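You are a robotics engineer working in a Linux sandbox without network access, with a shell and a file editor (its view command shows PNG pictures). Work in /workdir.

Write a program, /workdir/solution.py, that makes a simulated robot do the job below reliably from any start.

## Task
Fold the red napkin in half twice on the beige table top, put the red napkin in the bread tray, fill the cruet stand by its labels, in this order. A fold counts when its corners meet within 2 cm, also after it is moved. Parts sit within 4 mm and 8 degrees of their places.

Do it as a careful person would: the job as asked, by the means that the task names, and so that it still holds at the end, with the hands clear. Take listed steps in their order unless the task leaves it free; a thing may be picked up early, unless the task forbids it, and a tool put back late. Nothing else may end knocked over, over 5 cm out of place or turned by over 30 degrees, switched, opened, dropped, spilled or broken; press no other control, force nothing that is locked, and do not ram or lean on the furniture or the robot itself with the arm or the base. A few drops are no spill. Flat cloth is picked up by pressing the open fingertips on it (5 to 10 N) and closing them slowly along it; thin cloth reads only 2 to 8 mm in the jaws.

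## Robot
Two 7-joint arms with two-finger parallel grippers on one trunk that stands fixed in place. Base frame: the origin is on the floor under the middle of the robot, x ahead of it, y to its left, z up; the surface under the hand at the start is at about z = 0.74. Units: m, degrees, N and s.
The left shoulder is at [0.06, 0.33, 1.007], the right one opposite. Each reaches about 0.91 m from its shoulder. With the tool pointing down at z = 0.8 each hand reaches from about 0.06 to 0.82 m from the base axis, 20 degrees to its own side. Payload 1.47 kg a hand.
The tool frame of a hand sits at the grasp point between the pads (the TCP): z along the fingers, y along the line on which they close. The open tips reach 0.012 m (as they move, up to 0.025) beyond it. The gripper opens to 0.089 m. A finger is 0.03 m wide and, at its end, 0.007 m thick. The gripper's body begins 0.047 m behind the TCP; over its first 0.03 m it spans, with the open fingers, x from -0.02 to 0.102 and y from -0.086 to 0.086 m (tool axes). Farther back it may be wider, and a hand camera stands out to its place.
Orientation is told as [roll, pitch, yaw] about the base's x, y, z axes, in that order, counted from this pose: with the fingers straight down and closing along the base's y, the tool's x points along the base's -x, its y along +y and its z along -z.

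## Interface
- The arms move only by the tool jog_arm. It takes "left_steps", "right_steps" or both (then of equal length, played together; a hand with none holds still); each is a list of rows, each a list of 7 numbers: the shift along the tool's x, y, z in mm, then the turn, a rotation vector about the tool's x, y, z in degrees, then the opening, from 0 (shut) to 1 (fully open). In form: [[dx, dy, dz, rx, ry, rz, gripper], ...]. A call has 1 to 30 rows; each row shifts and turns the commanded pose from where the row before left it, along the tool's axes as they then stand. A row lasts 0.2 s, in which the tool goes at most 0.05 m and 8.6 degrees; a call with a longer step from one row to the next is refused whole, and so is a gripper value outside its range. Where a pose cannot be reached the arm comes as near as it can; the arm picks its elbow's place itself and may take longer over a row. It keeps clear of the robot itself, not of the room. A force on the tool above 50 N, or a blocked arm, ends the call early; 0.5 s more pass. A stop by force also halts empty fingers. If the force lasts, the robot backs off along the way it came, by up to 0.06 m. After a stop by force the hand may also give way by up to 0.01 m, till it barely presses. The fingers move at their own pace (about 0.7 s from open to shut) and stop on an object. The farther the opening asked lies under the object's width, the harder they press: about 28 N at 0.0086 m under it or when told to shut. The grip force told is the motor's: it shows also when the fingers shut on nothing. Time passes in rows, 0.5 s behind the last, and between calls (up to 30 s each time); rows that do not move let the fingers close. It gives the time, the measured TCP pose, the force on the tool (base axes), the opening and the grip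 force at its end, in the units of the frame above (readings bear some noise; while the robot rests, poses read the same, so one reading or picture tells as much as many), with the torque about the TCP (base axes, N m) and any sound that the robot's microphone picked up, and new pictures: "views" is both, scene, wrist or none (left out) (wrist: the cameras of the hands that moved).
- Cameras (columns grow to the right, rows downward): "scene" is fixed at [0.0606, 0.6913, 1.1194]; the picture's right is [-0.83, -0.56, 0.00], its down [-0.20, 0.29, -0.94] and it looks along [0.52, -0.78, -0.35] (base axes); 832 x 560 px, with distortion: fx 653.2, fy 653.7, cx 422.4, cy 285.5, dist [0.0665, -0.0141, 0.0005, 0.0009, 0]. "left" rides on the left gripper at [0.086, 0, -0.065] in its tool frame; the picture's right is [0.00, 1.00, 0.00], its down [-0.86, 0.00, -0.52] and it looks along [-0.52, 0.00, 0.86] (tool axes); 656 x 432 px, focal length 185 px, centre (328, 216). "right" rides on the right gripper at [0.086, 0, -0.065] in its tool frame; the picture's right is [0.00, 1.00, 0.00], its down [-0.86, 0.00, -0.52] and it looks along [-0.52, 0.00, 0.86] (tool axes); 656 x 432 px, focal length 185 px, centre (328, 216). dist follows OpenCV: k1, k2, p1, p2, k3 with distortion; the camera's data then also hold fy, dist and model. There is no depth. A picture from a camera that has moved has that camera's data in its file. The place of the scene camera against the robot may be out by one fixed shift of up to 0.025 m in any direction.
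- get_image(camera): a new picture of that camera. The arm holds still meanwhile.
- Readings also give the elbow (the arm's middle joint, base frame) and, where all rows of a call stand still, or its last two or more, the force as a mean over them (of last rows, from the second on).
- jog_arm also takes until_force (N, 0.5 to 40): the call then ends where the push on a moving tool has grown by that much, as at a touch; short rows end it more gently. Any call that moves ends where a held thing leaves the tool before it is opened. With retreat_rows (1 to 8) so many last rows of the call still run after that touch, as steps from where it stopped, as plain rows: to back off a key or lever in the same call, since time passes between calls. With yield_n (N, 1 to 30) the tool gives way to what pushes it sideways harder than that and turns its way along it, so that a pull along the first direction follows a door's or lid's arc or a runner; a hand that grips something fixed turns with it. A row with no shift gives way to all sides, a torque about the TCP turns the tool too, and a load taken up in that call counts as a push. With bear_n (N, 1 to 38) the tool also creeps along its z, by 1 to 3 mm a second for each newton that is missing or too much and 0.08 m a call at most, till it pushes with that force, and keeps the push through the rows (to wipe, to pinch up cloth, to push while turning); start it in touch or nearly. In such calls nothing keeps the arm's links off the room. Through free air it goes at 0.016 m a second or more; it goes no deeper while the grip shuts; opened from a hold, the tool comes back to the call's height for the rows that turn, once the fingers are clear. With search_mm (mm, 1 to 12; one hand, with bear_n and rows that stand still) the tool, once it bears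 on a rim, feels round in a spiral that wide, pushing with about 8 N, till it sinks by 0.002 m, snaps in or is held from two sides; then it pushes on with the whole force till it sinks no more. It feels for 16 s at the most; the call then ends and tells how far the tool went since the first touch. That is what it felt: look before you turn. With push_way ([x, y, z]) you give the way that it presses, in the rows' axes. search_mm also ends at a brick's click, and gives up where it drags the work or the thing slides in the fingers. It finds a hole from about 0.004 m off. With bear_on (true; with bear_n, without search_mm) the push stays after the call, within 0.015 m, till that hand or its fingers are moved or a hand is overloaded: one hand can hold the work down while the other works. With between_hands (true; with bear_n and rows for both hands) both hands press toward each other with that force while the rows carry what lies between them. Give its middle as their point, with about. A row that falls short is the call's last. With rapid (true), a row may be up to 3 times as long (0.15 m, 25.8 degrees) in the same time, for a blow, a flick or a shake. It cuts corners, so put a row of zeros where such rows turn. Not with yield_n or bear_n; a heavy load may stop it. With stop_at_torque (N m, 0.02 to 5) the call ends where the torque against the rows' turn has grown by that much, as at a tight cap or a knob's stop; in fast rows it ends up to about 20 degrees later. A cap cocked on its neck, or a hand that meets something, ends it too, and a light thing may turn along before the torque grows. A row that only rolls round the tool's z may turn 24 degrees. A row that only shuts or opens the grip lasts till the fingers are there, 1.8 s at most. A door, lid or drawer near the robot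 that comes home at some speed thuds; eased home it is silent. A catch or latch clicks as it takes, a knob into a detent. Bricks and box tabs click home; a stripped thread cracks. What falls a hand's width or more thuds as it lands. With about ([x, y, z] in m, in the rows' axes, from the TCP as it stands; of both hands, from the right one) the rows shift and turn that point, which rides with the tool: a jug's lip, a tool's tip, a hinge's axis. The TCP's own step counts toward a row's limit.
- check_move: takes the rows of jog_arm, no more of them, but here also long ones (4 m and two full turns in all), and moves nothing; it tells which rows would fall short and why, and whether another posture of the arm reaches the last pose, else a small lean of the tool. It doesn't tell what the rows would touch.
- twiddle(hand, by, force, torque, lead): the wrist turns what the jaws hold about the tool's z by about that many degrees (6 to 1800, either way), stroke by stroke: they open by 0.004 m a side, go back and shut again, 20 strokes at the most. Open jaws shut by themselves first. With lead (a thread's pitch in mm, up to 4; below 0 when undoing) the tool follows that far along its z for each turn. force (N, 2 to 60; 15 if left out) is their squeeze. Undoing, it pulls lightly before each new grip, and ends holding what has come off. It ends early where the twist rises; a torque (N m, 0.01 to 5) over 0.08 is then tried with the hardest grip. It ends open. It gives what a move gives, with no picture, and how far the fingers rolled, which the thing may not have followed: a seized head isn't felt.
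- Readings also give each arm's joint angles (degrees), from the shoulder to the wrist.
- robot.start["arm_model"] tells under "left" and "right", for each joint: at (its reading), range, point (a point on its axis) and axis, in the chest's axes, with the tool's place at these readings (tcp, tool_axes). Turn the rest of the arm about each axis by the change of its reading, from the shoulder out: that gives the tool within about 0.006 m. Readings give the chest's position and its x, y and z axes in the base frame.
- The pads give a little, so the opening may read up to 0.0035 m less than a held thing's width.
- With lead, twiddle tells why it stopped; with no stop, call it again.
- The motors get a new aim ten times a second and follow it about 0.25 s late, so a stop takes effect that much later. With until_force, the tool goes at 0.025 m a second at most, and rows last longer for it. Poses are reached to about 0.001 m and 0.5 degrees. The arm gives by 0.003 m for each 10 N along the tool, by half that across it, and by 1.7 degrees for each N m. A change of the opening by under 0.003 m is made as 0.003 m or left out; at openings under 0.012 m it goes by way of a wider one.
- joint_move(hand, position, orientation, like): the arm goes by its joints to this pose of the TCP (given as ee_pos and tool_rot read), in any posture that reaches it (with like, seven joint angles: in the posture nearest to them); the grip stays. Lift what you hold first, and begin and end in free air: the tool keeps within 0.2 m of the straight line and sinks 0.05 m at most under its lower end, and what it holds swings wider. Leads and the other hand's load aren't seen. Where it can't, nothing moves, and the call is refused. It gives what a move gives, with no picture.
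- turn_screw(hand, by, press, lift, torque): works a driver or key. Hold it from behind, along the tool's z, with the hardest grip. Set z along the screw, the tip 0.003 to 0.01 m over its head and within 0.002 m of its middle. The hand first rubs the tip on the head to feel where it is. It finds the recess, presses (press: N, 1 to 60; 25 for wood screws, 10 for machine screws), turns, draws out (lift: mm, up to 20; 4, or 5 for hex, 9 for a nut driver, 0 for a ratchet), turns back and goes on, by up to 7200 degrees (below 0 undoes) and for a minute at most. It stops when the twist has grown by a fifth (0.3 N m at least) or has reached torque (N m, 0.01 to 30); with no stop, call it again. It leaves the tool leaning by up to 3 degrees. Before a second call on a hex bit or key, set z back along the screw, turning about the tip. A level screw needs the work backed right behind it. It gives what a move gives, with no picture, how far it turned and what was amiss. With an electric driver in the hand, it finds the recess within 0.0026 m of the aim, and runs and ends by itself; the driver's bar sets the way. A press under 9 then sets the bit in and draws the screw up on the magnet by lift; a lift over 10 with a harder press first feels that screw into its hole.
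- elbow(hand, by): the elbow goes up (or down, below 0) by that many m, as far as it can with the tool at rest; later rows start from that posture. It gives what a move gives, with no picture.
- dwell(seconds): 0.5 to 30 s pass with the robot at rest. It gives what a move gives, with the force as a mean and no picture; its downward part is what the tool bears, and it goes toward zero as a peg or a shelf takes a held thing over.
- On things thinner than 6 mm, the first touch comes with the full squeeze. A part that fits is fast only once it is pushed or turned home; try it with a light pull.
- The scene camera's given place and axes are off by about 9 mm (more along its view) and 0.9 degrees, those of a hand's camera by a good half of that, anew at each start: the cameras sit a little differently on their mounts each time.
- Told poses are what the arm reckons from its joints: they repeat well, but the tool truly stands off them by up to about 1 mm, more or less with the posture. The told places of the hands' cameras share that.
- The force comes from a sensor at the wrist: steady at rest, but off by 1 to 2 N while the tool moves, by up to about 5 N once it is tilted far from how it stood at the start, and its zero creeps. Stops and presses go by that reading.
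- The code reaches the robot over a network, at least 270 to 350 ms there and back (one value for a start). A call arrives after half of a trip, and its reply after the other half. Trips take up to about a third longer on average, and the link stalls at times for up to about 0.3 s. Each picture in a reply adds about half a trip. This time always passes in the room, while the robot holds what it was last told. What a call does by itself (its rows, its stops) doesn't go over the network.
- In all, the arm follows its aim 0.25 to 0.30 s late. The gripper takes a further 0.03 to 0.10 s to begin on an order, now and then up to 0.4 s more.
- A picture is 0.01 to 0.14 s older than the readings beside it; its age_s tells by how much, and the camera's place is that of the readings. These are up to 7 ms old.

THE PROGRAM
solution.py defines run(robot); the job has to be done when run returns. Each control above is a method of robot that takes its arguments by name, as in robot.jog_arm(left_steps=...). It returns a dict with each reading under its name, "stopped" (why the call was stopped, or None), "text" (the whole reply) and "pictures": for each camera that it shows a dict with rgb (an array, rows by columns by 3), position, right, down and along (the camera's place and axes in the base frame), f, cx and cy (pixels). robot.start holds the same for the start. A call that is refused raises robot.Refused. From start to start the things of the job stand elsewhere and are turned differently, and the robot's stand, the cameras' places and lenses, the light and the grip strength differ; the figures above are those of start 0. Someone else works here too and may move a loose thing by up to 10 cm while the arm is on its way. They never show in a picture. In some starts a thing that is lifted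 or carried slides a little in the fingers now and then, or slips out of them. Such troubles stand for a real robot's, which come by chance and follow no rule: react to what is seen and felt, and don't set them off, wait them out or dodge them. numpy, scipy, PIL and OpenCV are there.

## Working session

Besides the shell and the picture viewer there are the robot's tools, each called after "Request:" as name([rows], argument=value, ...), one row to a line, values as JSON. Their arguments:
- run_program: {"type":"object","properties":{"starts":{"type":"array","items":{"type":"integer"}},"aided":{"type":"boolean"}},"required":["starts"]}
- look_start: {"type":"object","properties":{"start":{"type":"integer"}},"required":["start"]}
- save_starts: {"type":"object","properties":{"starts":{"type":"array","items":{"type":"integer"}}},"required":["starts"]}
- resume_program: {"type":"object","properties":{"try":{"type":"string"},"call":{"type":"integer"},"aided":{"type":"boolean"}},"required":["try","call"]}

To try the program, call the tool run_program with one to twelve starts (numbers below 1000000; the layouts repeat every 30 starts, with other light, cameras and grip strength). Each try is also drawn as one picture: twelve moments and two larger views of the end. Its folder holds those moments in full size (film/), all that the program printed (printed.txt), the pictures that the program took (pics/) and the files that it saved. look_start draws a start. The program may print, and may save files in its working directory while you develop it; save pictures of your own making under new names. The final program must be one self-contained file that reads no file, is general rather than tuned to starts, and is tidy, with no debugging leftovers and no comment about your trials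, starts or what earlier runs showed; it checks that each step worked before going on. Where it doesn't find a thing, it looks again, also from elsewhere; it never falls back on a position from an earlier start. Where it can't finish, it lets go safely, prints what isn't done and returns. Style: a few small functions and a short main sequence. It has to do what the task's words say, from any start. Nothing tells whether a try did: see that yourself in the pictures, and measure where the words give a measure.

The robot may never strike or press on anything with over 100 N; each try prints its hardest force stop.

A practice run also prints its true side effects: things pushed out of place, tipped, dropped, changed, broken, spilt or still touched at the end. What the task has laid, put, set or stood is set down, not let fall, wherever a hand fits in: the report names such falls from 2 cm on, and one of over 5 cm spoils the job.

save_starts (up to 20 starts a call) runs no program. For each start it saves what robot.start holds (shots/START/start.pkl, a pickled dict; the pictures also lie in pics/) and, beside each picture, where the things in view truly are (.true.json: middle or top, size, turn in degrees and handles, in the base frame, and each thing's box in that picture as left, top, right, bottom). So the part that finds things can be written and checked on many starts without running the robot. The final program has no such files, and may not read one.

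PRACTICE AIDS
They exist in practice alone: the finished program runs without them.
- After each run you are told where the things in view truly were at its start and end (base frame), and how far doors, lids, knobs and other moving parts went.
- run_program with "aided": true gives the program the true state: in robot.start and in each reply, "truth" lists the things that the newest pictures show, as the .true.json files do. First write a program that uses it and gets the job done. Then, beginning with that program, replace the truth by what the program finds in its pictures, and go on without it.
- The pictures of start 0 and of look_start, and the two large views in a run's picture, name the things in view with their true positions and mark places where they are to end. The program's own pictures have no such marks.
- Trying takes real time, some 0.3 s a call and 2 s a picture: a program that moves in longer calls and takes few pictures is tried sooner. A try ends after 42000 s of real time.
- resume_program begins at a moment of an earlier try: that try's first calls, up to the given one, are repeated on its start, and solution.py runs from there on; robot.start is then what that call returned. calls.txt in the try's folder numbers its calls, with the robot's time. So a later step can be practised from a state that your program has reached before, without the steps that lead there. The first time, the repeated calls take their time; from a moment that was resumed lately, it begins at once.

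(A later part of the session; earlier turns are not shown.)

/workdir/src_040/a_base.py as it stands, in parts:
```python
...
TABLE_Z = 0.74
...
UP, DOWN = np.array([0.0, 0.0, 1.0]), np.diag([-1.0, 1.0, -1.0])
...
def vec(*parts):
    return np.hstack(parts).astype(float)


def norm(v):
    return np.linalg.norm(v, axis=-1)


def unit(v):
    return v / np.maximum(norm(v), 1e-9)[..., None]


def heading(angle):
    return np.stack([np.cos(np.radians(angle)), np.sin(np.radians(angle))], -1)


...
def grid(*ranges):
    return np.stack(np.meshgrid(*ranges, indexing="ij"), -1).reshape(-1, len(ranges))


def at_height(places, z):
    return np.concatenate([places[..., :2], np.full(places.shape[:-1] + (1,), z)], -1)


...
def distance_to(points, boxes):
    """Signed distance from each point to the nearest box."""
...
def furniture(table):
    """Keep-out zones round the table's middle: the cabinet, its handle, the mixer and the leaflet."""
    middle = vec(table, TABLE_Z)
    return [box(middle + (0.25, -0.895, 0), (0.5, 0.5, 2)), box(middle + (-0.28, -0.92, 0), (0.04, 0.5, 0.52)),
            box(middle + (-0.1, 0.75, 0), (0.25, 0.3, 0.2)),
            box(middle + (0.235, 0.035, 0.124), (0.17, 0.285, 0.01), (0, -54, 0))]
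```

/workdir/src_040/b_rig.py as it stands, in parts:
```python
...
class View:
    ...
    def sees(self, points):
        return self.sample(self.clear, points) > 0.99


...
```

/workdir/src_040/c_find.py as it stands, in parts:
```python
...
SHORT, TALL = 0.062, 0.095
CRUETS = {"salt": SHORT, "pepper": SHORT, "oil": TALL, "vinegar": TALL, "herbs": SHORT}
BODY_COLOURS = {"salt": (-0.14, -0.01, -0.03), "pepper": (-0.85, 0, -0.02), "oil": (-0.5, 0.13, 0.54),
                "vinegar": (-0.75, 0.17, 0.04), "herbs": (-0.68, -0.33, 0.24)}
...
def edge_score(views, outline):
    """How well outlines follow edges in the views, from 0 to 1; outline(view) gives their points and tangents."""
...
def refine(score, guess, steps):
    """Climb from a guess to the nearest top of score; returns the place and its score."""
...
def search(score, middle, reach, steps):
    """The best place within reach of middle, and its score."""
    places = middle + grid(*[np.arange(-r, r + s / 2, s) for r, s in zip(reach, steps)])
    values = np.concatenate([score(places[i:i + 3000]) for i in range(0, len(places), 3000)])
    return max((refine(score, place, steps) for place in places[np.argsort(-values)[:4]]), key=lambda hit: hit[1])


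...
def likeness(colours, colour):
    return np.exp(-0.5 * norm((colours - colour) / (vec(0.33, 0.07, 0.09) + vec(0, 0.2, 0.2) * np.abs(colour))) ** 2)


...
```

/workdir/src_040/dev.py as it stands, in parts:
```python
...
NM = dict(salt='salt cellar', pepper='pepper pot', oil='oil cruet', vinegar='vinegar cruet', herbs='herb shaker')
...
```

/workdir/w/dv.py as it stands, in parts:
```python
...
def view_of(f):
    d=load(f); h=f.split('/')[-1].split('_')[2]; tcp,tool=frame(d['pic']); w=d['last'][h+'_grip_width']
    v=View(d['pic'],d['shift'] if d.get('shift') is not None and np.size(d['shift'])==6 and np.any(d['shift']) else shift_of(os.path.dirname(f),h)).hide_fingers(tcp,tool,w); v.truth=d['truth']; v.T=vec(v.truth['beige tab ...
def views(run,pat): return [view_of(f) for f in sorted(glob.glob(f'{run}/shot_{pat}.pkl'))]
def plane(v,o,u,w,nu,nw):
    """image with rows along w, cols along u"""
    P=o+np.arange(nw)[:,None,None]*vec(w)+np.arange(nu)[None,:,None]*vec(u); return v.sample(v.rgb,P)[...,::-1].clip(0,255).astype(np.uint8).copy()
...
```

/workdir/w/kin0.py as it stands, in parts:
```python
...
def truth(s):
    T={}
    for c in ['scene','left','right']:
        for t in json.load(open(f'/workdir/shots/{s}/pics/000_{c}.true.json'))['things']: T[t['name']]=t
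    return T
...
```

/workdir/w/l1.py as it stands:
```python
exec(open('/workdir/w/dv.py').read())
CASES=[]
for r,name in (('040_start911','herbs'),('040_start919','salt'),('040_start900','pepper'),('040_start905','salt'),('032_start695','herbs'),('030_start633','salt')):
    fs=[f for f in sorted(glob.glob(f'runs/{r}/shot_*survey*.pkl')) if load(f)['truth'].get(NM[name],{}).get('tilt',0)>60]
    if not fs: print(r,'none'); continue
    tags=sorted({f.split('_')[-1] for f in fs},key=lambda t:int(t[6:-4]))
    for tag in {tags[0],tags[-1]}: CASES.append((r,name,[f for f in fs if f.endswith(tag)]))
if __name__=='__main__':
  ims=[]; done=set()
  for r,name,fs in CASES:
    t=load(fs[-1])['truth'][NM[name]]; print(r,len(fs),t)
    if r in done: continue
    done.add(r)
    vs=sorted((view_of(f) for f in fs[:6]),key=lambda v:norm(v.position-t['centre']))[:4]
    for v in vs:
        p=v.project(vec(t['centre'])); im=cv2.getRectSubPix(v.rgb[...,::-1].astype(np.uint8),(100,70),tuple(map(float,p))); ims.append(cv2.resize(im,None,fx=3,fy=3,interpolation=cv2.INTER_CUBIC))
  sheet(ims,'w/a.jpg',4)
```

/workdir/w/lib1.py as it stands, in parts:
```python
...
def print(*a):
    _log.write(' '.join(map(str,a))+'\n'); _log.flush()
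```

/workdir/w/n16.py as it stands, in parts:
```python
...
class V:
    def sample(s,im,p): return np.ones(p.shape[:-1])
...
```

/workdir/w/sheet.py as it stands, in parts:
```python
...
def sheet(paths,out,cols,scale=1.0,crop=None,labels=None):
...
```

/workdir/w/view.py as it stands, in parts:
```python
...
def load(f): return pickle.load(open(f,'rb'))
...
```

View /workdir/w/a.jpg

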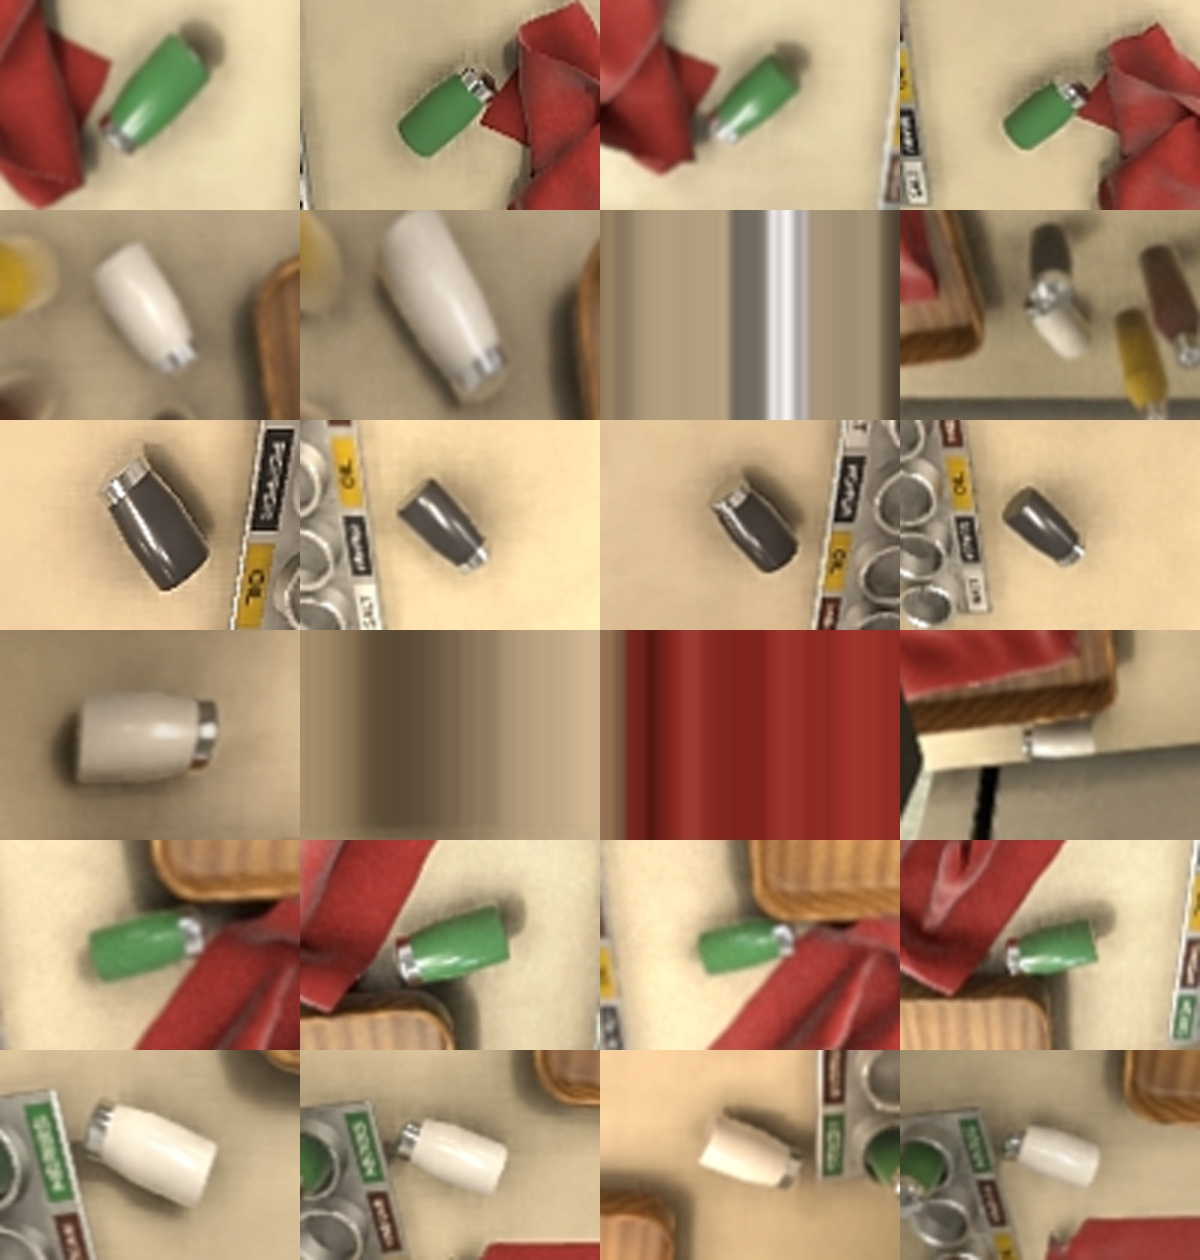

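```bash
cd /workdir; cat > w/l2.py <<'E'
__name__='x'; exec(open('/workdir/w/l1.py').read())
ims=[]; done=set()
for r,name,fs in CASES:
    t=load(fs[0])['truth'][NM[name]]
    if r in done or t['centre'][2]<.5: continue
    done.add(r); c=vec(t['centre'])
    vs=[v for v in map(view_of,fs) if v.sees(c[None])[0]]; v=min(vs,key=lambda v:norm(v.position-c))
    s=.0004; im=plane(v,c-vec(100*s,100*s,0),(s,0,0),(0,s,0),200,200); im=cv2.resize(im,None,fx=1.5,fy=1.5); cv2.putText(im,f"{t['yaw']}",(5,20),0,.6,(255,0,0),2); ims.append(im)
vs=views('runs/040_start907','*survey*')[:6]
for n in ('oil','vinegar','pepper'):
    c=vec(vs[0].truth[NM[n]]['centre']); c[2]=.74
    ok=[v for v in vs if v.sees(np.array([c,c+.1*UP])).all()]
    for v in sorted(ok,key=lambda v:abs(norm((v.position-c)[:2])-.2))[:2]:
        a=np.cross(UP,unit((v.position-c)*(1,1,0))); s=.0004
        im=plane(v,c-150*s*a+.11*UP,s*a,-s*UP,300,300)
        for z in range(0,100,10): cv2.line(im,(90,int((110-z)/.4)),(100,int((110-z)/.4)),(255,0,0))
        for x in(-16,16): cv2.line(im,(150+int(x/.4),0),(150+int(x/.4),300),(255,0,0))
        ims.append(im)
sheet(ims,'w/a.jpg',4)
E
python3 w/l2.py
```

```text
(no output)
```

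View /workdir/w/a.jpg

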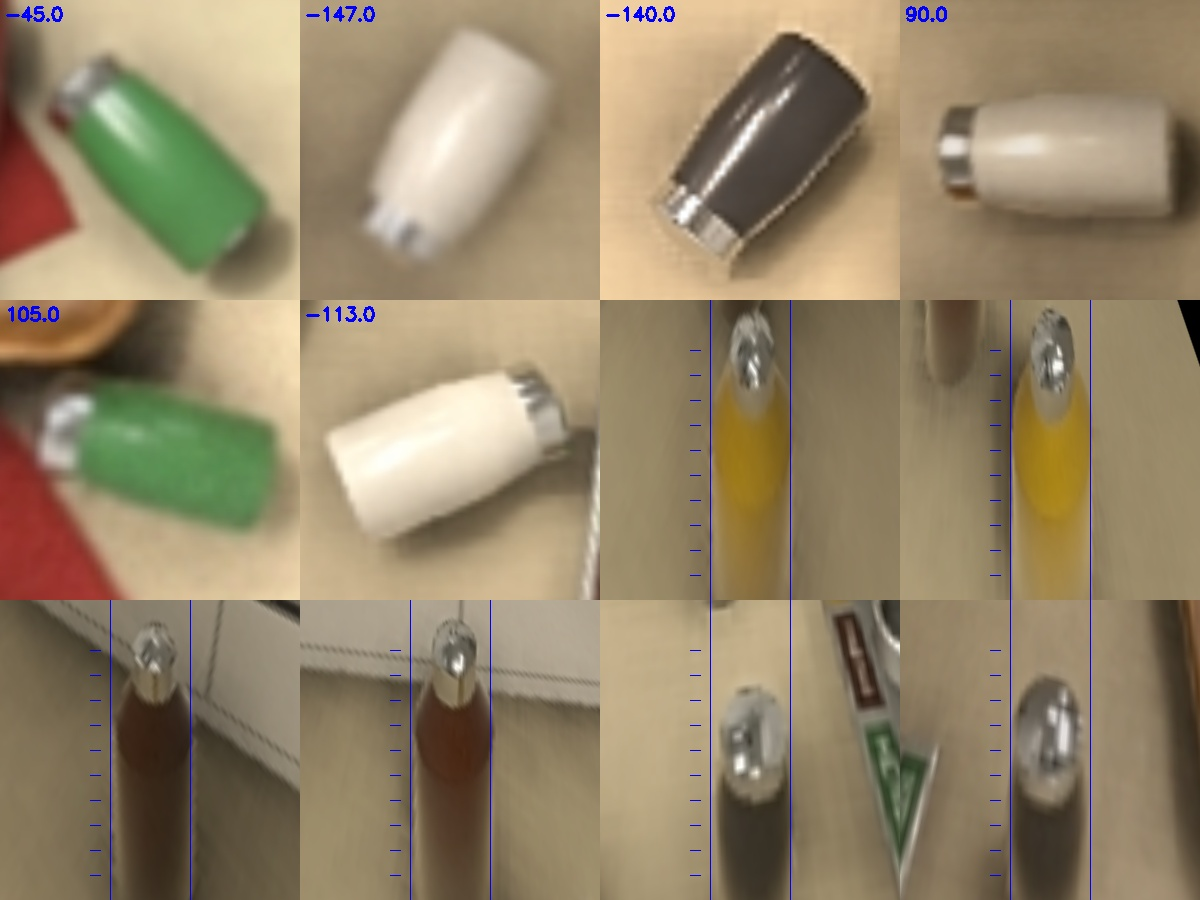

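```bash
cd /workdir; cp -r src src_040b 2>/dev/null; cat > w/l3.py <<'E'
__name__='x'; exec(open('/workdir/w/l1.py').read())
TH={'911':-135,'919':123,'900':130,'905':180,'695':195,'633':-23}
def fallen_signs(views, places, name):
    length, cap = CRUETS[name], 0.0125 if CRUETS[name] == SHORT else 0.0085
    middle, axis = at_height(places, TABLE_Z + 0.016)[:, None], at_height(heading(places[:, 2]), 0)[:, None]
    values, weights = [], []
    for view in views:
        across = unit(np.cross(axis, view.position - middle))
        def points(shares, outs):
            share, out = grid(shares, outs).T[..., None]
            return middle + (share - 0.5) * length * axis + out * across
        crown = np.cross(across, axis) * np.sign((axis * (view.position - middle)).sum(2, keepdims=True))
        sides = np.concatenate([points((0.1, 0.25, 0.4, 0.55), (-0.0155, 0.0155)), points((0.85, 0.93), (-cap, cap))], 1)
        ends = np.concatenate([points([0], (-0.005, 0.005)) + 0.014 * crown, points([1], (-0.004, 0.004)) - 0.9 * cap * crown], 1)
        body, lid = points((0.15, 0.35, 0.55), (-0.008, 0.008)), points([1 - 0.004 / length], (-0.5 * cap, 0, 0.5 * cap))
        beside = points([1 - 0.004 / length], (-cap - 0.004, cap + 0.004))
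        values.append([edge_score([view], lambda _: (sides, axis)), edge_score([view], lambda _: (ends, across)),
                       likeness(view.sample(view.colours, body), BODY_COLOURS[name]).mean(1),
                       np.tanh((view.sample(view.warmth, beside).min(1) - view.sample(view.warmth, lid).mean(1)) / 0.12),
                       likeness(view.sample(view.colours, lid), BODY_COLOURS[name]).mean(1)])
        weights.append(view.sees(sides).all(1) * np.minimum(0.33 / norm(view.position - middle[:, 0]), 1) ** 4)
    weights = np.array(weights)[:, None]
    return (np.array(values) * weights).sum(0) / np.maximum(weights.sum(0), 0.8)
def fallen_fit(views, places, name):
    s,e,c,k,l=fallen_signs(views, places, name); return s+.4*e+.6*c+.5*k
if 1:
  done=set()
  for r,name,fs in CASES:
    t=load(fs[0])['truth'][NM[name]]
    if r in done or t['centre'][2]<.5: continue
    done.add(r); c=vec(t['centre'][:2],TH[r[-3:]]); vs=[view_of(f) for f in fs]
    for flip in (0,180):
        p,s=search(lambda P:fallen_fit(vs,P,name),c+(0,0,flip),(.009,.009,10),vec(.003,.003,10))
        print(r,name,flip,((p-c)*(1e3,1e3,1)).round(),round(s,2),fallen_signs(vs,p[None],name).T)
    v=min([v for v in vs if v.sees(vec(t['centre'])[None])[0]],key=lambda v:norm(v.position-t['centre'])); ax=vec(heading(c[2]),0)
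    print('   colours',[v.sample(v.colours,vec(t['centre'])+a*ax+np.outer([-.007,.007],np.cross(UP,ax))).mean(0).round(2) for a in (-.02,0,.027)])
    t0=time.time(); P=vec(vs[0].T,0)+grid(np.arange(-.36,.2,.008),np.arange(-.35,.36,.008),np.arange(0,360,20)); S=np.concatenate([fallen_fit(vs,P[i:i+3000],name) for i in range(0,len(P),3000)])
    for k in range(4):
        i=S.argmax(); p,s=refine(lambda P:fallen_fit(vs,P,name),P[i],vec(.008,.008,20)); print('      ',((p-c)*(1e3,1e3,1)).round(),S[i].round(2),s.round(2),fallen_signs(vs,p[None],name).T); S[norm(P[:,:2]-P[i,:2])<.04]=0
    print('   time',round(time.time()-t0))
E
python3 w/l3.py
```

```text
040_start911 herbs 0 [6. 7. 1.] 1.57 [[0.696 0.223 0.588 0.867 0.093]]
040_start911 herbs 180 [  2.   3. 182.] 1.35 [[0.639 0.404 0.38  0.65  0.639]]
   colours [array([-0.37, -0.48,  0.27], dtype=float32), array([-0.34, -0.51,  0.28], dtype=float32), array([-0.18, -0.02, -0.08], dtype=float32)]
       [  6.   7. 360.] 1.33 1.57 [[0.696 0.218 0.587 0.866 0.097]]
       [-19. -32. 200.] 0.77 0.8 [[0.334 0.028 0.002 0.911 0.354]]
       [-186. -293.  385.] 0.72 0.85 [[0.521 0.069 0.    0.6   0.001]]
       [-180. -250.  395.] 0.71 0.73 [[0.565 0.018 0.    0.321 0.   ]]
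   time 5
040_start919 salt 0 [ 1.  0. -2.] 1.39 [[0.579 0.383 0.513 0.7   0.515]]
040_start919 salt 180 [  1.  -0. 171.] 1.39 [[0.535 0.414 0.474 0.803 0.514]]
   colours [array([ 0.13, -0.05, -0.1 ], dtype=float32), array([ 0.21, -0.05, -0.11], dtype=float32), array([-0.  , -0.05, -0.13], dtype=float32)]
       [ 2.  0. -3.] 1.15 1.39 [[0.577 0.371 0.518 0.699 0.542]]
       [-27.  45. 179.] 1.11 1.16 [[0.3   0.082 0.808 0.681 0.38 ]]
       [ 26. -38.   4.] 1.04 1.12 [[0.251 0.021 0.835 0.717 0.463]]
       [102. -32.  -3.] 1.04 1.12 [[0.262 0.224 0.751 0.64  0.419]]
   time 3
040_start900 pepper 0 [ 7. -5. -2.] 1.42 [[0.642 0.205 0.445 0.867 0.242]]
040_start900 pepper 180 [  1.   3. 180.] 1.35 [[0.603 0.494 0.332 0.697 0.5  ]]
   colours [array([-0.68, -0.04, -0.14], dtype=float32), array([-0.64, -0.04, -0.14], dtype=float32), array([-0.01, -0.05, -0.1 ], dtype=float32)]
       [  1.   3. 180.] 1.29 1.35 [[0.602 0.507 0.333 0.683 0.506]]
       [-275. -183.  125.] 1.12 1.17 [[0.568 0.261 0.019 0.969 0.025]]
       [-277. -245.  -30.] 1.1 1.15 [[0.682 0.015 0.006 0.922 0.007]]
       [ -84. -253.  122.] 0.9 1.09 [[0.558 0.014 0.125 0.895 0.039]]
   time 5
040_start905 salt 0 [2. 1. 2.] 1.28 [[0.581 0.374 0.44  0.579 0.443]]
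040_start905 salt 180 [  2.   2. 178.] 1.11 [[0.464 0.327 0.517 0.401 0.504]]
   colours [array([ 0.1 , -0.05, -0.11], dtype=float32), array([ 0.15, -0.04, -0.11], dtype=float32), array([-0.31, -0.03, -0.09], dtype=float32)]
       [308. 500. -20.] 1.11 1.22 [[0.264 0.439 0.645 0.792 0.767]]
       [217. 493. -76.] 1.06 1.12 [[0.12  0.218 0.867 0.779 0.601]]
       [ -11.   69. -180.] 1.05 1.09 [[0.553 0.109 0.026 0.955 0.039]]
       [1. 1. 1.] 1.02 1.26 [[0.579 0.322 0.443 0.569 0.453]]
   time 3
032_start695 herbs 0 [ 3. -1.  2.] 1.56 [[0.643 0.448 0.555 0.814 0.001]]
032_start695 herbs 180 [  2.  -1. 184.] 1.27 [[0.562 0.433 0.356 0.64  0.566]]
   colours [array([-0.58, -0.46,  0.27], dtype=float32), array([-0.52, -0.45,  0.23], dtype=float32), array([-0.26, -0.02, -0.14], dtype=float32)]
       [ 3. -1.  2.] 1.4 1.56 [[0.629 0.43  0.556 0.843 0.001]]
       [-59.  48.  52.] 0.87 0.95 [[0.477 0.144 0.    0.825 0.   ]]
       [-91. -22. -29.] 0.84 0.94 [[0.377 0.176 0.    0.979 0.002]]
       [ -46.  -14. -180.] 0.78 0.88 [[0.404 0.137 0.    0.847 0.018]]
   time 6
030_start633 salt 0 [-9.  3.  0.] 1.15 [[0.542 0.363 0.082 0.826 0.047]]
030_start633 salt 180 [  2.  -1. 185.] 1.05 [[0.534 0.275 0.098 0.703 0.027]]
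   colours [array([ 0.51, -0.17, -0.11], dtype=float32), array([ 0.51, -0.17, -0.1 ], dtype=float32), array([ 0.08, -0.16, -0.1 ], dtype=float32)]
       [ -1.  -1. 361.] 1.12 1.14 [[0.574 0.38  0.047 0.772 0.092]]
       [-31. 326. 225.] 1.12 1.19 [[0.543 0.192 0.124 0.996 0.125]]
       [ 24. 129. 286.] 1.1 1.24 [[0.604 0.093 0.166 0.999 0.181]]
       [ 53.  65. 106.] 1.08 1.16 [[0.401 0.211 0.337 0.956 0.215]]
   time 6
```

```bash
cd /workdir; cat > w/l3.py <<'E'
__name__='x'; exec(open('/workdir/w/l1.py').read())
TH={'911':-135,'919':123,'900':130,'905':180,'695':195,'633':-23}
TOP_COLOURS = {**BODY_COLOURS, "salt": (0.3, -0.05, -0.11), "pepper": (-0.66, -0.04, -0.14), "herbs": (-0.45, -0.45, 0.26)}
def fallen_signs(views, places, name):
    length, cap = CRUETS[name], 0.0125 if CRUETS[name] == SHORT else 0.0085
    middle, axis = at_height(places, TABLE_Z + 0.016)[:, None], at_height(heading(places[:, 2]), 0)[:, None]
    values, weights = [], []
    for view in views:
        across = unit(np.cross(axis, view.position - middle))
        def points(shares, outs):
            share, out = grid(shares, outs).T[..., None]
            return middle + (share - 0.5) * length * axis + out * across
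        sides = np.concatenate([points((0.08, 0.22, 0.36, 0.5), (-0.0155, 0.0155)), points((0.83, 0.93), (-cap, cap))], 1)
        body = view.sample(view.colours, points((0.08, 0.3, 0.5, 0.68), (-0.008, 0.008)))
        lid = view.sample(view.colours, points([0.93], (-0.7 * cap, 0, 0.7 * cap)))
        around = view.sample(view.colours, np.concatenate([points((0.3, 0.93), (-0.021, 0.021)), points((-0.18, 1.18), [0])], 1))
        ground = np.clip(np.median(around, 1, keepdims=True), (-.3,-.1,-.05), (.3,.1,.05))
        own = np.median(body, 1, keepdims=True)
        values.append([edge_score([view], lambda _: (sides, axis)), likeness(body - ground, TOP_COLOURS[name]).mean(1),
                       likeness((lid - ground) * (0, 1, 1), (0, -0.03, -0.11)).mean(1),
                       np.tanh(norm(lid - own) / 0.3).mean(1) - np.tanh(norm(body - own) / 0.3).mean(1),
                       np.tanh(norm(around - own) / 0.3).mean(1)])
        weights.append(view.sees(sides).all(1) * np.minimum(0.33 / norm(view.position - middle[:, 0]), 1) ** 4)
    weights = np.array(weights)[:, None]
    return (np.array(values) * weights).sum(0) / np.maximum(weights.sum(0), 0.8)
def fallen_fit(views, places, name):
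    s,c,k,d,a=fallen_signs(views, places, name); return c*(s+.3*k+.5*d+.4*a)
if 1:
  done=set()
  for r,name,fs in CASES:
    t=load(fs[0])['truth'][NM[name]]
    if r in done or t['centre'][2]<.5: continue
    done.add(r); c=vec(t['centre'][:2],TH[r[-3:]]); vs=[view_of(f) for f in fs]
    for flip in (0,180):
        p,s=search(lambda P:fallen_fit(vs,P,name),c+(0,0,flip),(.009,.009,10),vec(.003,.003,10))
        print(r,name,flip,((p-c)*(1e3,1e3,1)).round(),round(s,2),fallen_signs(vs,p[None],name).T)
    t0=time.time(); P=vec(vs[0].T,0)+grid(np.arange(-.36,.2,.008),np.arange(-.35,.36,.008),np.arange(0,360,20))
    for nm in CRUETS:
      S=np.concatenate([fallen_fit(vs,P[i:i+3000],nm) for i in range(0,len(P),3000)])
      for k in range(2 if nm==name else 1):
        i=S.argmax(); p,s=refine(lambda P:fallen_fit(vs,P,nm),P[i],vec(.008,.008,20)); print('      ',nm,((p-c)*(1e3,1e3,1)).round(),S[i].round(2),s.round(2),fallen_signs(vs,p[None],nm).T); S[norm(P[:,:2]-P[i,:2])<.04]=0
    print('   time',round(time.time()-t0))
E
python3 w/l3.py
```

```text
040_start911 herbs 0 [3. 2. 5.] 1.25 [[0.625 0.824 0.598 0.658 0.967]]
040_start911 herbs 180 [ 11.  12. 182.] 1.11 [[0.577 0.792 0.416 0.626 0.98 ]]
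       salt [ 253. -234.  394.] 0.93 1.02 [[0.296 0.931 0.667 0.726 0.581]]
       pepper [ 141. -119.  415.] 0.42 0.44 [[0.269 0.468 0.801 0.304 0.695]]
       oil [-198. -196.  216.] 0.21 0.25 [[0.553 0.244 0.048 0.258 0.838]]
       vinegar [  37. -163.  218.] 0.24 0.26 [[0.276 0.258 0.612 0.435 0.801]]
       herbs [  3.   2. 365.] 0.94 1.25 [[0.627 0.822 0.596 0.653 0.968]]
       herbs [ 19.  26. 196.] 0.19 0.59 [[0.38  0.522 0.554 0.427 0.914]]
   time 29
040_start919 salt 0 [-1.  1. -6.] 1.16 [[0.527 0.874 0.795 0.46  0.828]]
040_start919 salt 180 [  6. -11. 178.] 1.08 [[0.431 0.913 0.612 0.512 0.776]]
       salt [-1.  1. -6.] 1.02 1.16 [[0.518 0.877 0.806 0.456 0.828]]
       salt [211. 420. -21.] 0.93 1.01 [[0.292 0.923 0.829 0.604 0.638]]
       pepper [ 56. 315. 117.] 0.36 0.43 [[0.271 0.479 0.556 0.304 0.757]]
       oil [-295.   74.  -68.] 0.22 0.24 [[0.25  0.296 0.021 0.44  0.85 ]]
       vinegar [-63.  12. 157.] 0.37 0.38 [[0.335 0.358 0.533 0.433 0.844]]
       herbs [ 170.  356. -123.] 0.29 0.31 [[0.213 0.296 0.923 0.388 0.903]]
   time 18
040_start900 pepper 0 [ 2. -1. -1.] 1.26 [[0.647 0.817 0.821 0.546 0.942]]
040_start900 pepper 180 [ 10.  -9. 181.] 1.2 [[0.515 0.856 0.597 0.659 0.946]]
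       salt [ 196. -241.  129.] 0.86 0.9 [[0.233 0.874 0.506 0.767 0.64 ]]
       pepper [ 11. -10. 184.] 1.02 1.2 [[0.504 0.86  0.579 0.674 0.943]]
       pepper [-1.  5. -3.] 0.47 1.09 [[0.554 0.787 0.639 0.549 0.917]]
       oil [-100. -157. -131.] 0.2 0.21 [[0.31  0.186 0.588 0.54  0.905]]
       vinegar [ 117. -215.   57.] 0.38 0.41 [[0.19  0.446 0.547 0.411 0.88 ]]
       herbs [108. 172. -54.] 0.23 0.23 [[0.274 0.26  0.535 0.278 0.782]]
   time 29
040_start905 salt 0 [0. 1. 1.] 1.03 [[0.539 0.812 0.656 0.511 0.684]]
040_start905 salt 180 [  7.   2. 188.] 0.98 [[0.427 0.835 0.467 0.636 0.718]]
       salt [298. 495. -83.] 1.0 1.06 [[0.321 0.923 0.766 0.699 0.625]]
       salt [298. 116.  82.] 0.99 1.02 [[0.324 0.949 0.585 0.685 0.577]]
       pepper [156. 397. -88.] 0.43 0.52 [[0.454 0.448 0.906 0.249 0.756]]
       oil [-104.   53.   45.] 0.18 0.23 [[0.222 0.258 0.26  0.456 0.907]]
       vinegar [-157.   61.    3.] 0.37 0.41 [[0.299 0.389 0.731 0.324 0.92 ]]
       herbs [186. 526.  50.] 0.13 0.16 [[0.262 0.176 0.583 0.342 0.796]]
   time 19
032_start695 herbs 0 [ 3. -2.  4.] 0.96 [[0.589 0.683 0.488 0.573 0.969]]
032_start695 herbs 180 [ 14.   3. 186.] 0.91 [[0.443 0.721 0.486 0.567 0.968]]
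       salt [ 248. -189.   65.] 0.86 0.91 [[0.268 0.921 0.543 0.667 0.55 ]]
       pepper [ 137.  131. -113.] 0.34 0.37 [[0.297 0.439 0.752 0.096 0.66 ]]
       oil [-222. -150.   85.] 0.23 0.23 [[0.553 0.221 0.046 0.232 0.872]]
       vinegar [-227.  -70. -102.] 0.24 0.35 [[0.431 0.299 0.486 0.439 0.96 ]]
       herbs [  15.    3. -175.] 0.8 0.92 [[0.437 0.73  0.495 0.58  0.97 ]]
       herbs [-8. -5.  3.] 0.2 0.48 [[0.491 0.411 0.445 0.391 0.894]]
   time 30
030_start633 salt 0 [ 3. -3. -1.] 0.98 [[0.581 0.714 0.636 0.574 0.791]]
030_start633 salt 180 [ -8.   1. 186.] 0.81 [[0.478 0.704 0.611 0.382 0.725]]
       salt [  4.  -4. 360.] 0.94 0.98 [[0.567 0.716 0.634 0.583 0.784]]
       salt [171. 301. 118.] 0.87 0.99 [[0.291 0.879 0.673 0.79  0.612]]
       pepper [ 38. 139. 301.] 0.38 0.42 [[0.479 0.415 0.3   0.233 0.84 ]]
       oil [-283.  -99.  288.] 0.19 0.23 [[0.508 0.243 0.008 0.189 0.84 ]]
       vinegar [  9. 338.  33.] 0.67 0.96 [[0.405 0.773 0.323 0.697 0.966]]
       herbs [ 84.   8. 156.] 0.24 0.26 [[0.362 0.29  0.678 0.071 0.779]]
   time 30
```

```bash
cd /workdir; cat > w/l3.py <<'E'
__name__='x'; exec(open('/workdir/w/l1.py').read())
TH={'911':-135,'919':123,'900':130,'905':180,'695':195,'633':-23}
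TOP_COLOURS = {**BODY_COLOURS, "salt": (0.3, -0.05, -0.11), "pepper": (-0.66, -0.04, -0.14), "herbs": (-0.45, -0.45, 0.26)}
def fallen_signs(views, places, name):
    length, cap = CRUETS[name], 0.0125 if CRUETS[name] == SHORT else 0.0085
    middle, axis = at_height(places, TABLE_Z + 0.016)[:, None], at_height(heading(places[:, 2]), 0)[:, None]
    values, weights = [], []
    for view in views:
        across = unit(np.cross(axis, view.position - middle))
        def points(shares, outs):
            share, out = grid(shares, outs).T[..., None]
            return middle + (share - 0.5) * length * axis + out * across
        crown = np.cross(across, axis) * np.sign((axis * (view.position - middle)).sum(2, keepdims=True))
        sides = np.concatenate([points((0.08, 0.22, 0.36, 0.5), (-0.0155, 0.0155)), points((0.83, 0.93), (-cap, cap))], 1)
        ends = np.concatenate([points([0], (-0.008, 0, 0.008)) + 0.013 * crown, points([1], (-0.004, 0.004)) - 0.8 * cap * crown], 1)
        body = view.sample(view.colours, points((0.06, 0.28, 0.5, 0.72), (-0.008, 0.008)))
        lid = view.sample(view.colours, points([0.93], (-0.7 * cap, 0, 0.7 * cap)))
        around = view.sample(view.colours, points((0.3, 0.93), (-0.021, 0.021)))
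        ground = np.clip(np.median(around, 1, keepdims=True), (-.3,-.1,-.05), (.3,.1,.05))
        own = np.median(body, 1, keepdims=True)
        values.append([edge_score([view], lambda _: (sides, axis)), edge_score([view], lambda _: (ends, across)), likeness(body - ground, TOP_COLOURS[name]).mean(1),
                       np.tanh((ground-lid)[...,1:].sum(2)/.1).mean(1),
                       np.tanh(norm(lid - own) / 0.3).mean(1), np.tanh(norm(body - own) / 0.3).mean(1)])
        weights.append(view.sees(sides).all(1) * np.minimum(0.33 / norm(view.position - middle[:, 0]), 1) ** 4)
    weights = np.array(weights)[:, None]
    return (np.array(values) * weights).sum(0) / np.maximum(weights.sum(0), 0.8)
def fallen_fit(views, places, name):
    s,e,c,k,d,u=fallen_signs(views, places, name); return c*(1.5*s+.4*e+.6*k*d-.3*u)
if 1:
  done=set()
  for r,name,fs in CASES:
    t=load(fs[0])['truth'][NM[name]]
    if r in done or t['centre'][2]<.5: continue
    done.add(r); c=vec(t['centre'][:2],TH[r[-3:]]); vs=[view_of(f) for f in fs][:6]
    for flip in (0,180):
        p,s=search(lambda P:fallen_fit(vs,P,name),c+(0,0,flip),(.009,.009,10),vec(.003,.003,10))
        print(r,name,flip,((p-c)*(1e3,1e3,1)).round(),round(s,2),fallen_signs(vs,p[None],name).T)
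    t0=time.time(); P=vec(vs[0].T,0)+grid(np.arange(-.36,.2,.008),np.arange(-.35,.36,.008),np.arange(0,360,20)); P=P[distance_to(at_height(P,.756),furniture(vs[0].T))>.015]
    for nm in CRUETS:
      S=np.concatenate([fallen_fit(vs,P[i:i+3000],nm) for i in range(0,len(P),3000)])
      for k in range(2 if nm==name else 1):
        i=S.argmax(); p,s=refine(lambda P:fallen_fit(vs,P,nm),P[i],vec(.008,.008,20))
        if nm==name or s>.4: print('      ',nm,((p-c)*(1e3,1e3,1)).round(),S[i].round(2),s.round(2),fallen_signs(vs,p[None],nm).T)
        S[norm(P[:,:2]-P[i,:2])<.04]=0
    print('   time',round(time.time()-t0))
E
python3 w/l3.py
```

```text
040_start911 herbs 0 [3. 4. 4.] 1.01 [[0.679 0.327 0.75  0.554 0.946 0.37 ]]
040_start911 herbs 180 [  4.   6. 180.] 0.69 [[0.648 0.345 0.616 0.448 0.602 0.495]]
       salt [ 124. -113.  311.] 0.47 0.48 [[0.395 0.432 0.473 0.752 0.826 0.397]]
       herbs [  3.   3. 365.] 0.77 1.01 [[0.643 0.363 0.765 0.55  0.951 0.365]]
       herbs [ 105. -125.  225.] 0.09 0.15 [[0.32  0.226 0.228 0.843 0.572 0.611]]
   time 18
040_start919 salt 0 [ 1.  0. -5.] 1.01 [[0.563 0.37  0.857 0.737 0.645 0.317]]
040_start919 salt 180 [  0.  -1. 176.] 0.8 [[0.513 0.358 0.83  0.886 0.283 0.348]]
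       salt [ 1. -0. -5.] 0.75 1.01 [[0.567 0.352 0.857 0.741 0.642 0.321]]
       salt [ 81. 364.  76.] 0.43 0.45 [[0.34  0.31  0.559 0.638 0.708 0.351]]
   time 18
040_start900 pepper 0 [2. 1. 0.] 1.07 [[0.664 0.553 0.749 0.643 0.884 0.434]]
040_start900 pepper 180 [  3.  -0. 176.] 0.77 [[0.609 0.457 0.661 0.481 0.785 0.539]]
       salt [-184. -393.   43.] 0.5 0.61 [[0.399 0.011 0.801 0.804 0.445 0.183]]
       pepper [1. 1. 0.] 0.76 1.06 [[0.641 0.603 0.76  0.593 0.907 0.426]]
       pepper [ 96. -65. -40.] 0.23 0.27 [[0.345 0.424 0.387 0.682 0.327 0.39 ]]
   time 18
040_start905 salt 0 [0. 1. 2.] 0.91 [[0.587 0.396 0.747 0.571 0.775 0.285]]
040_start905 salt 180 [  4.   2. 184.] 0.69 [[0.441 0.4   0.723 0.576 0.69  0.37 ]]
       salt [-215.  233.   92.] 0.6 0.66 [[0.631 0.007 0.669 0.85  0.114 0.088]]
       salt [0. 1. 0.] 0.58 0.89 [[0.586 0.386 0.751 0.494 0.784 0.281]]
   time 18
032_start695 herbs 0 [ 1. -2.  2.] 0.79 [[0.614 0.494 0.607 0.534 0.97  0.42 ]]
032_start695 herbs 180 [  1.  -2. 182.] 0.53 [[0.564 0.425 0.521 0.855 0.372 0.61 ]]
       salt [-270. -125.  -95.] 0.46 0.46 [[0.501 0.01  0.603 0.722 0.124 0.132]]
       pepper [ 103.   86. -102.] 0.27 0.42 [[0.446 0.212 0.469 0.741 0.669 0.525]]
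       herbs [ 1. -2.  2.] 0.54 0.78 [[0.625 0.486 0.6   0.508 0.97  0.422]]
       herbs [28.  5. -6.] 0.09 0.24 [[0.326 0.022 0.343 0.874 0.856 0.823]]
   time 18
030_start633 salt 0 [-3. -0.  4.] 0.99 [[0.566 0.32  0.8   0.788 0.719 0.252]]
030_start633 salt 180 [-10.   2. 186.] 0.72 [[0.473 0.386 0.833 0.213 0.702 0.299]]
       salt [ -2.  -0. 363.] 0.97 0.99 [[0.563 0.346 0.795 0.779 0.742 0.263]]
       salt [ 30. 176. 305.] 0.67 0.69 [[0.485 0.174 0.681 0.84  0.657 0.38 ]]
       pepper [ 37. 158. 119.] 0.27 0.41 [[0.491 0.244 0.391 0.837 0.72  0.491]]
       vinegar [ 24. 342.  40.] 0.35 0.41 [[0.447 0.024 0.507 0.433 0.988 0.41 ]]
   time 18
```

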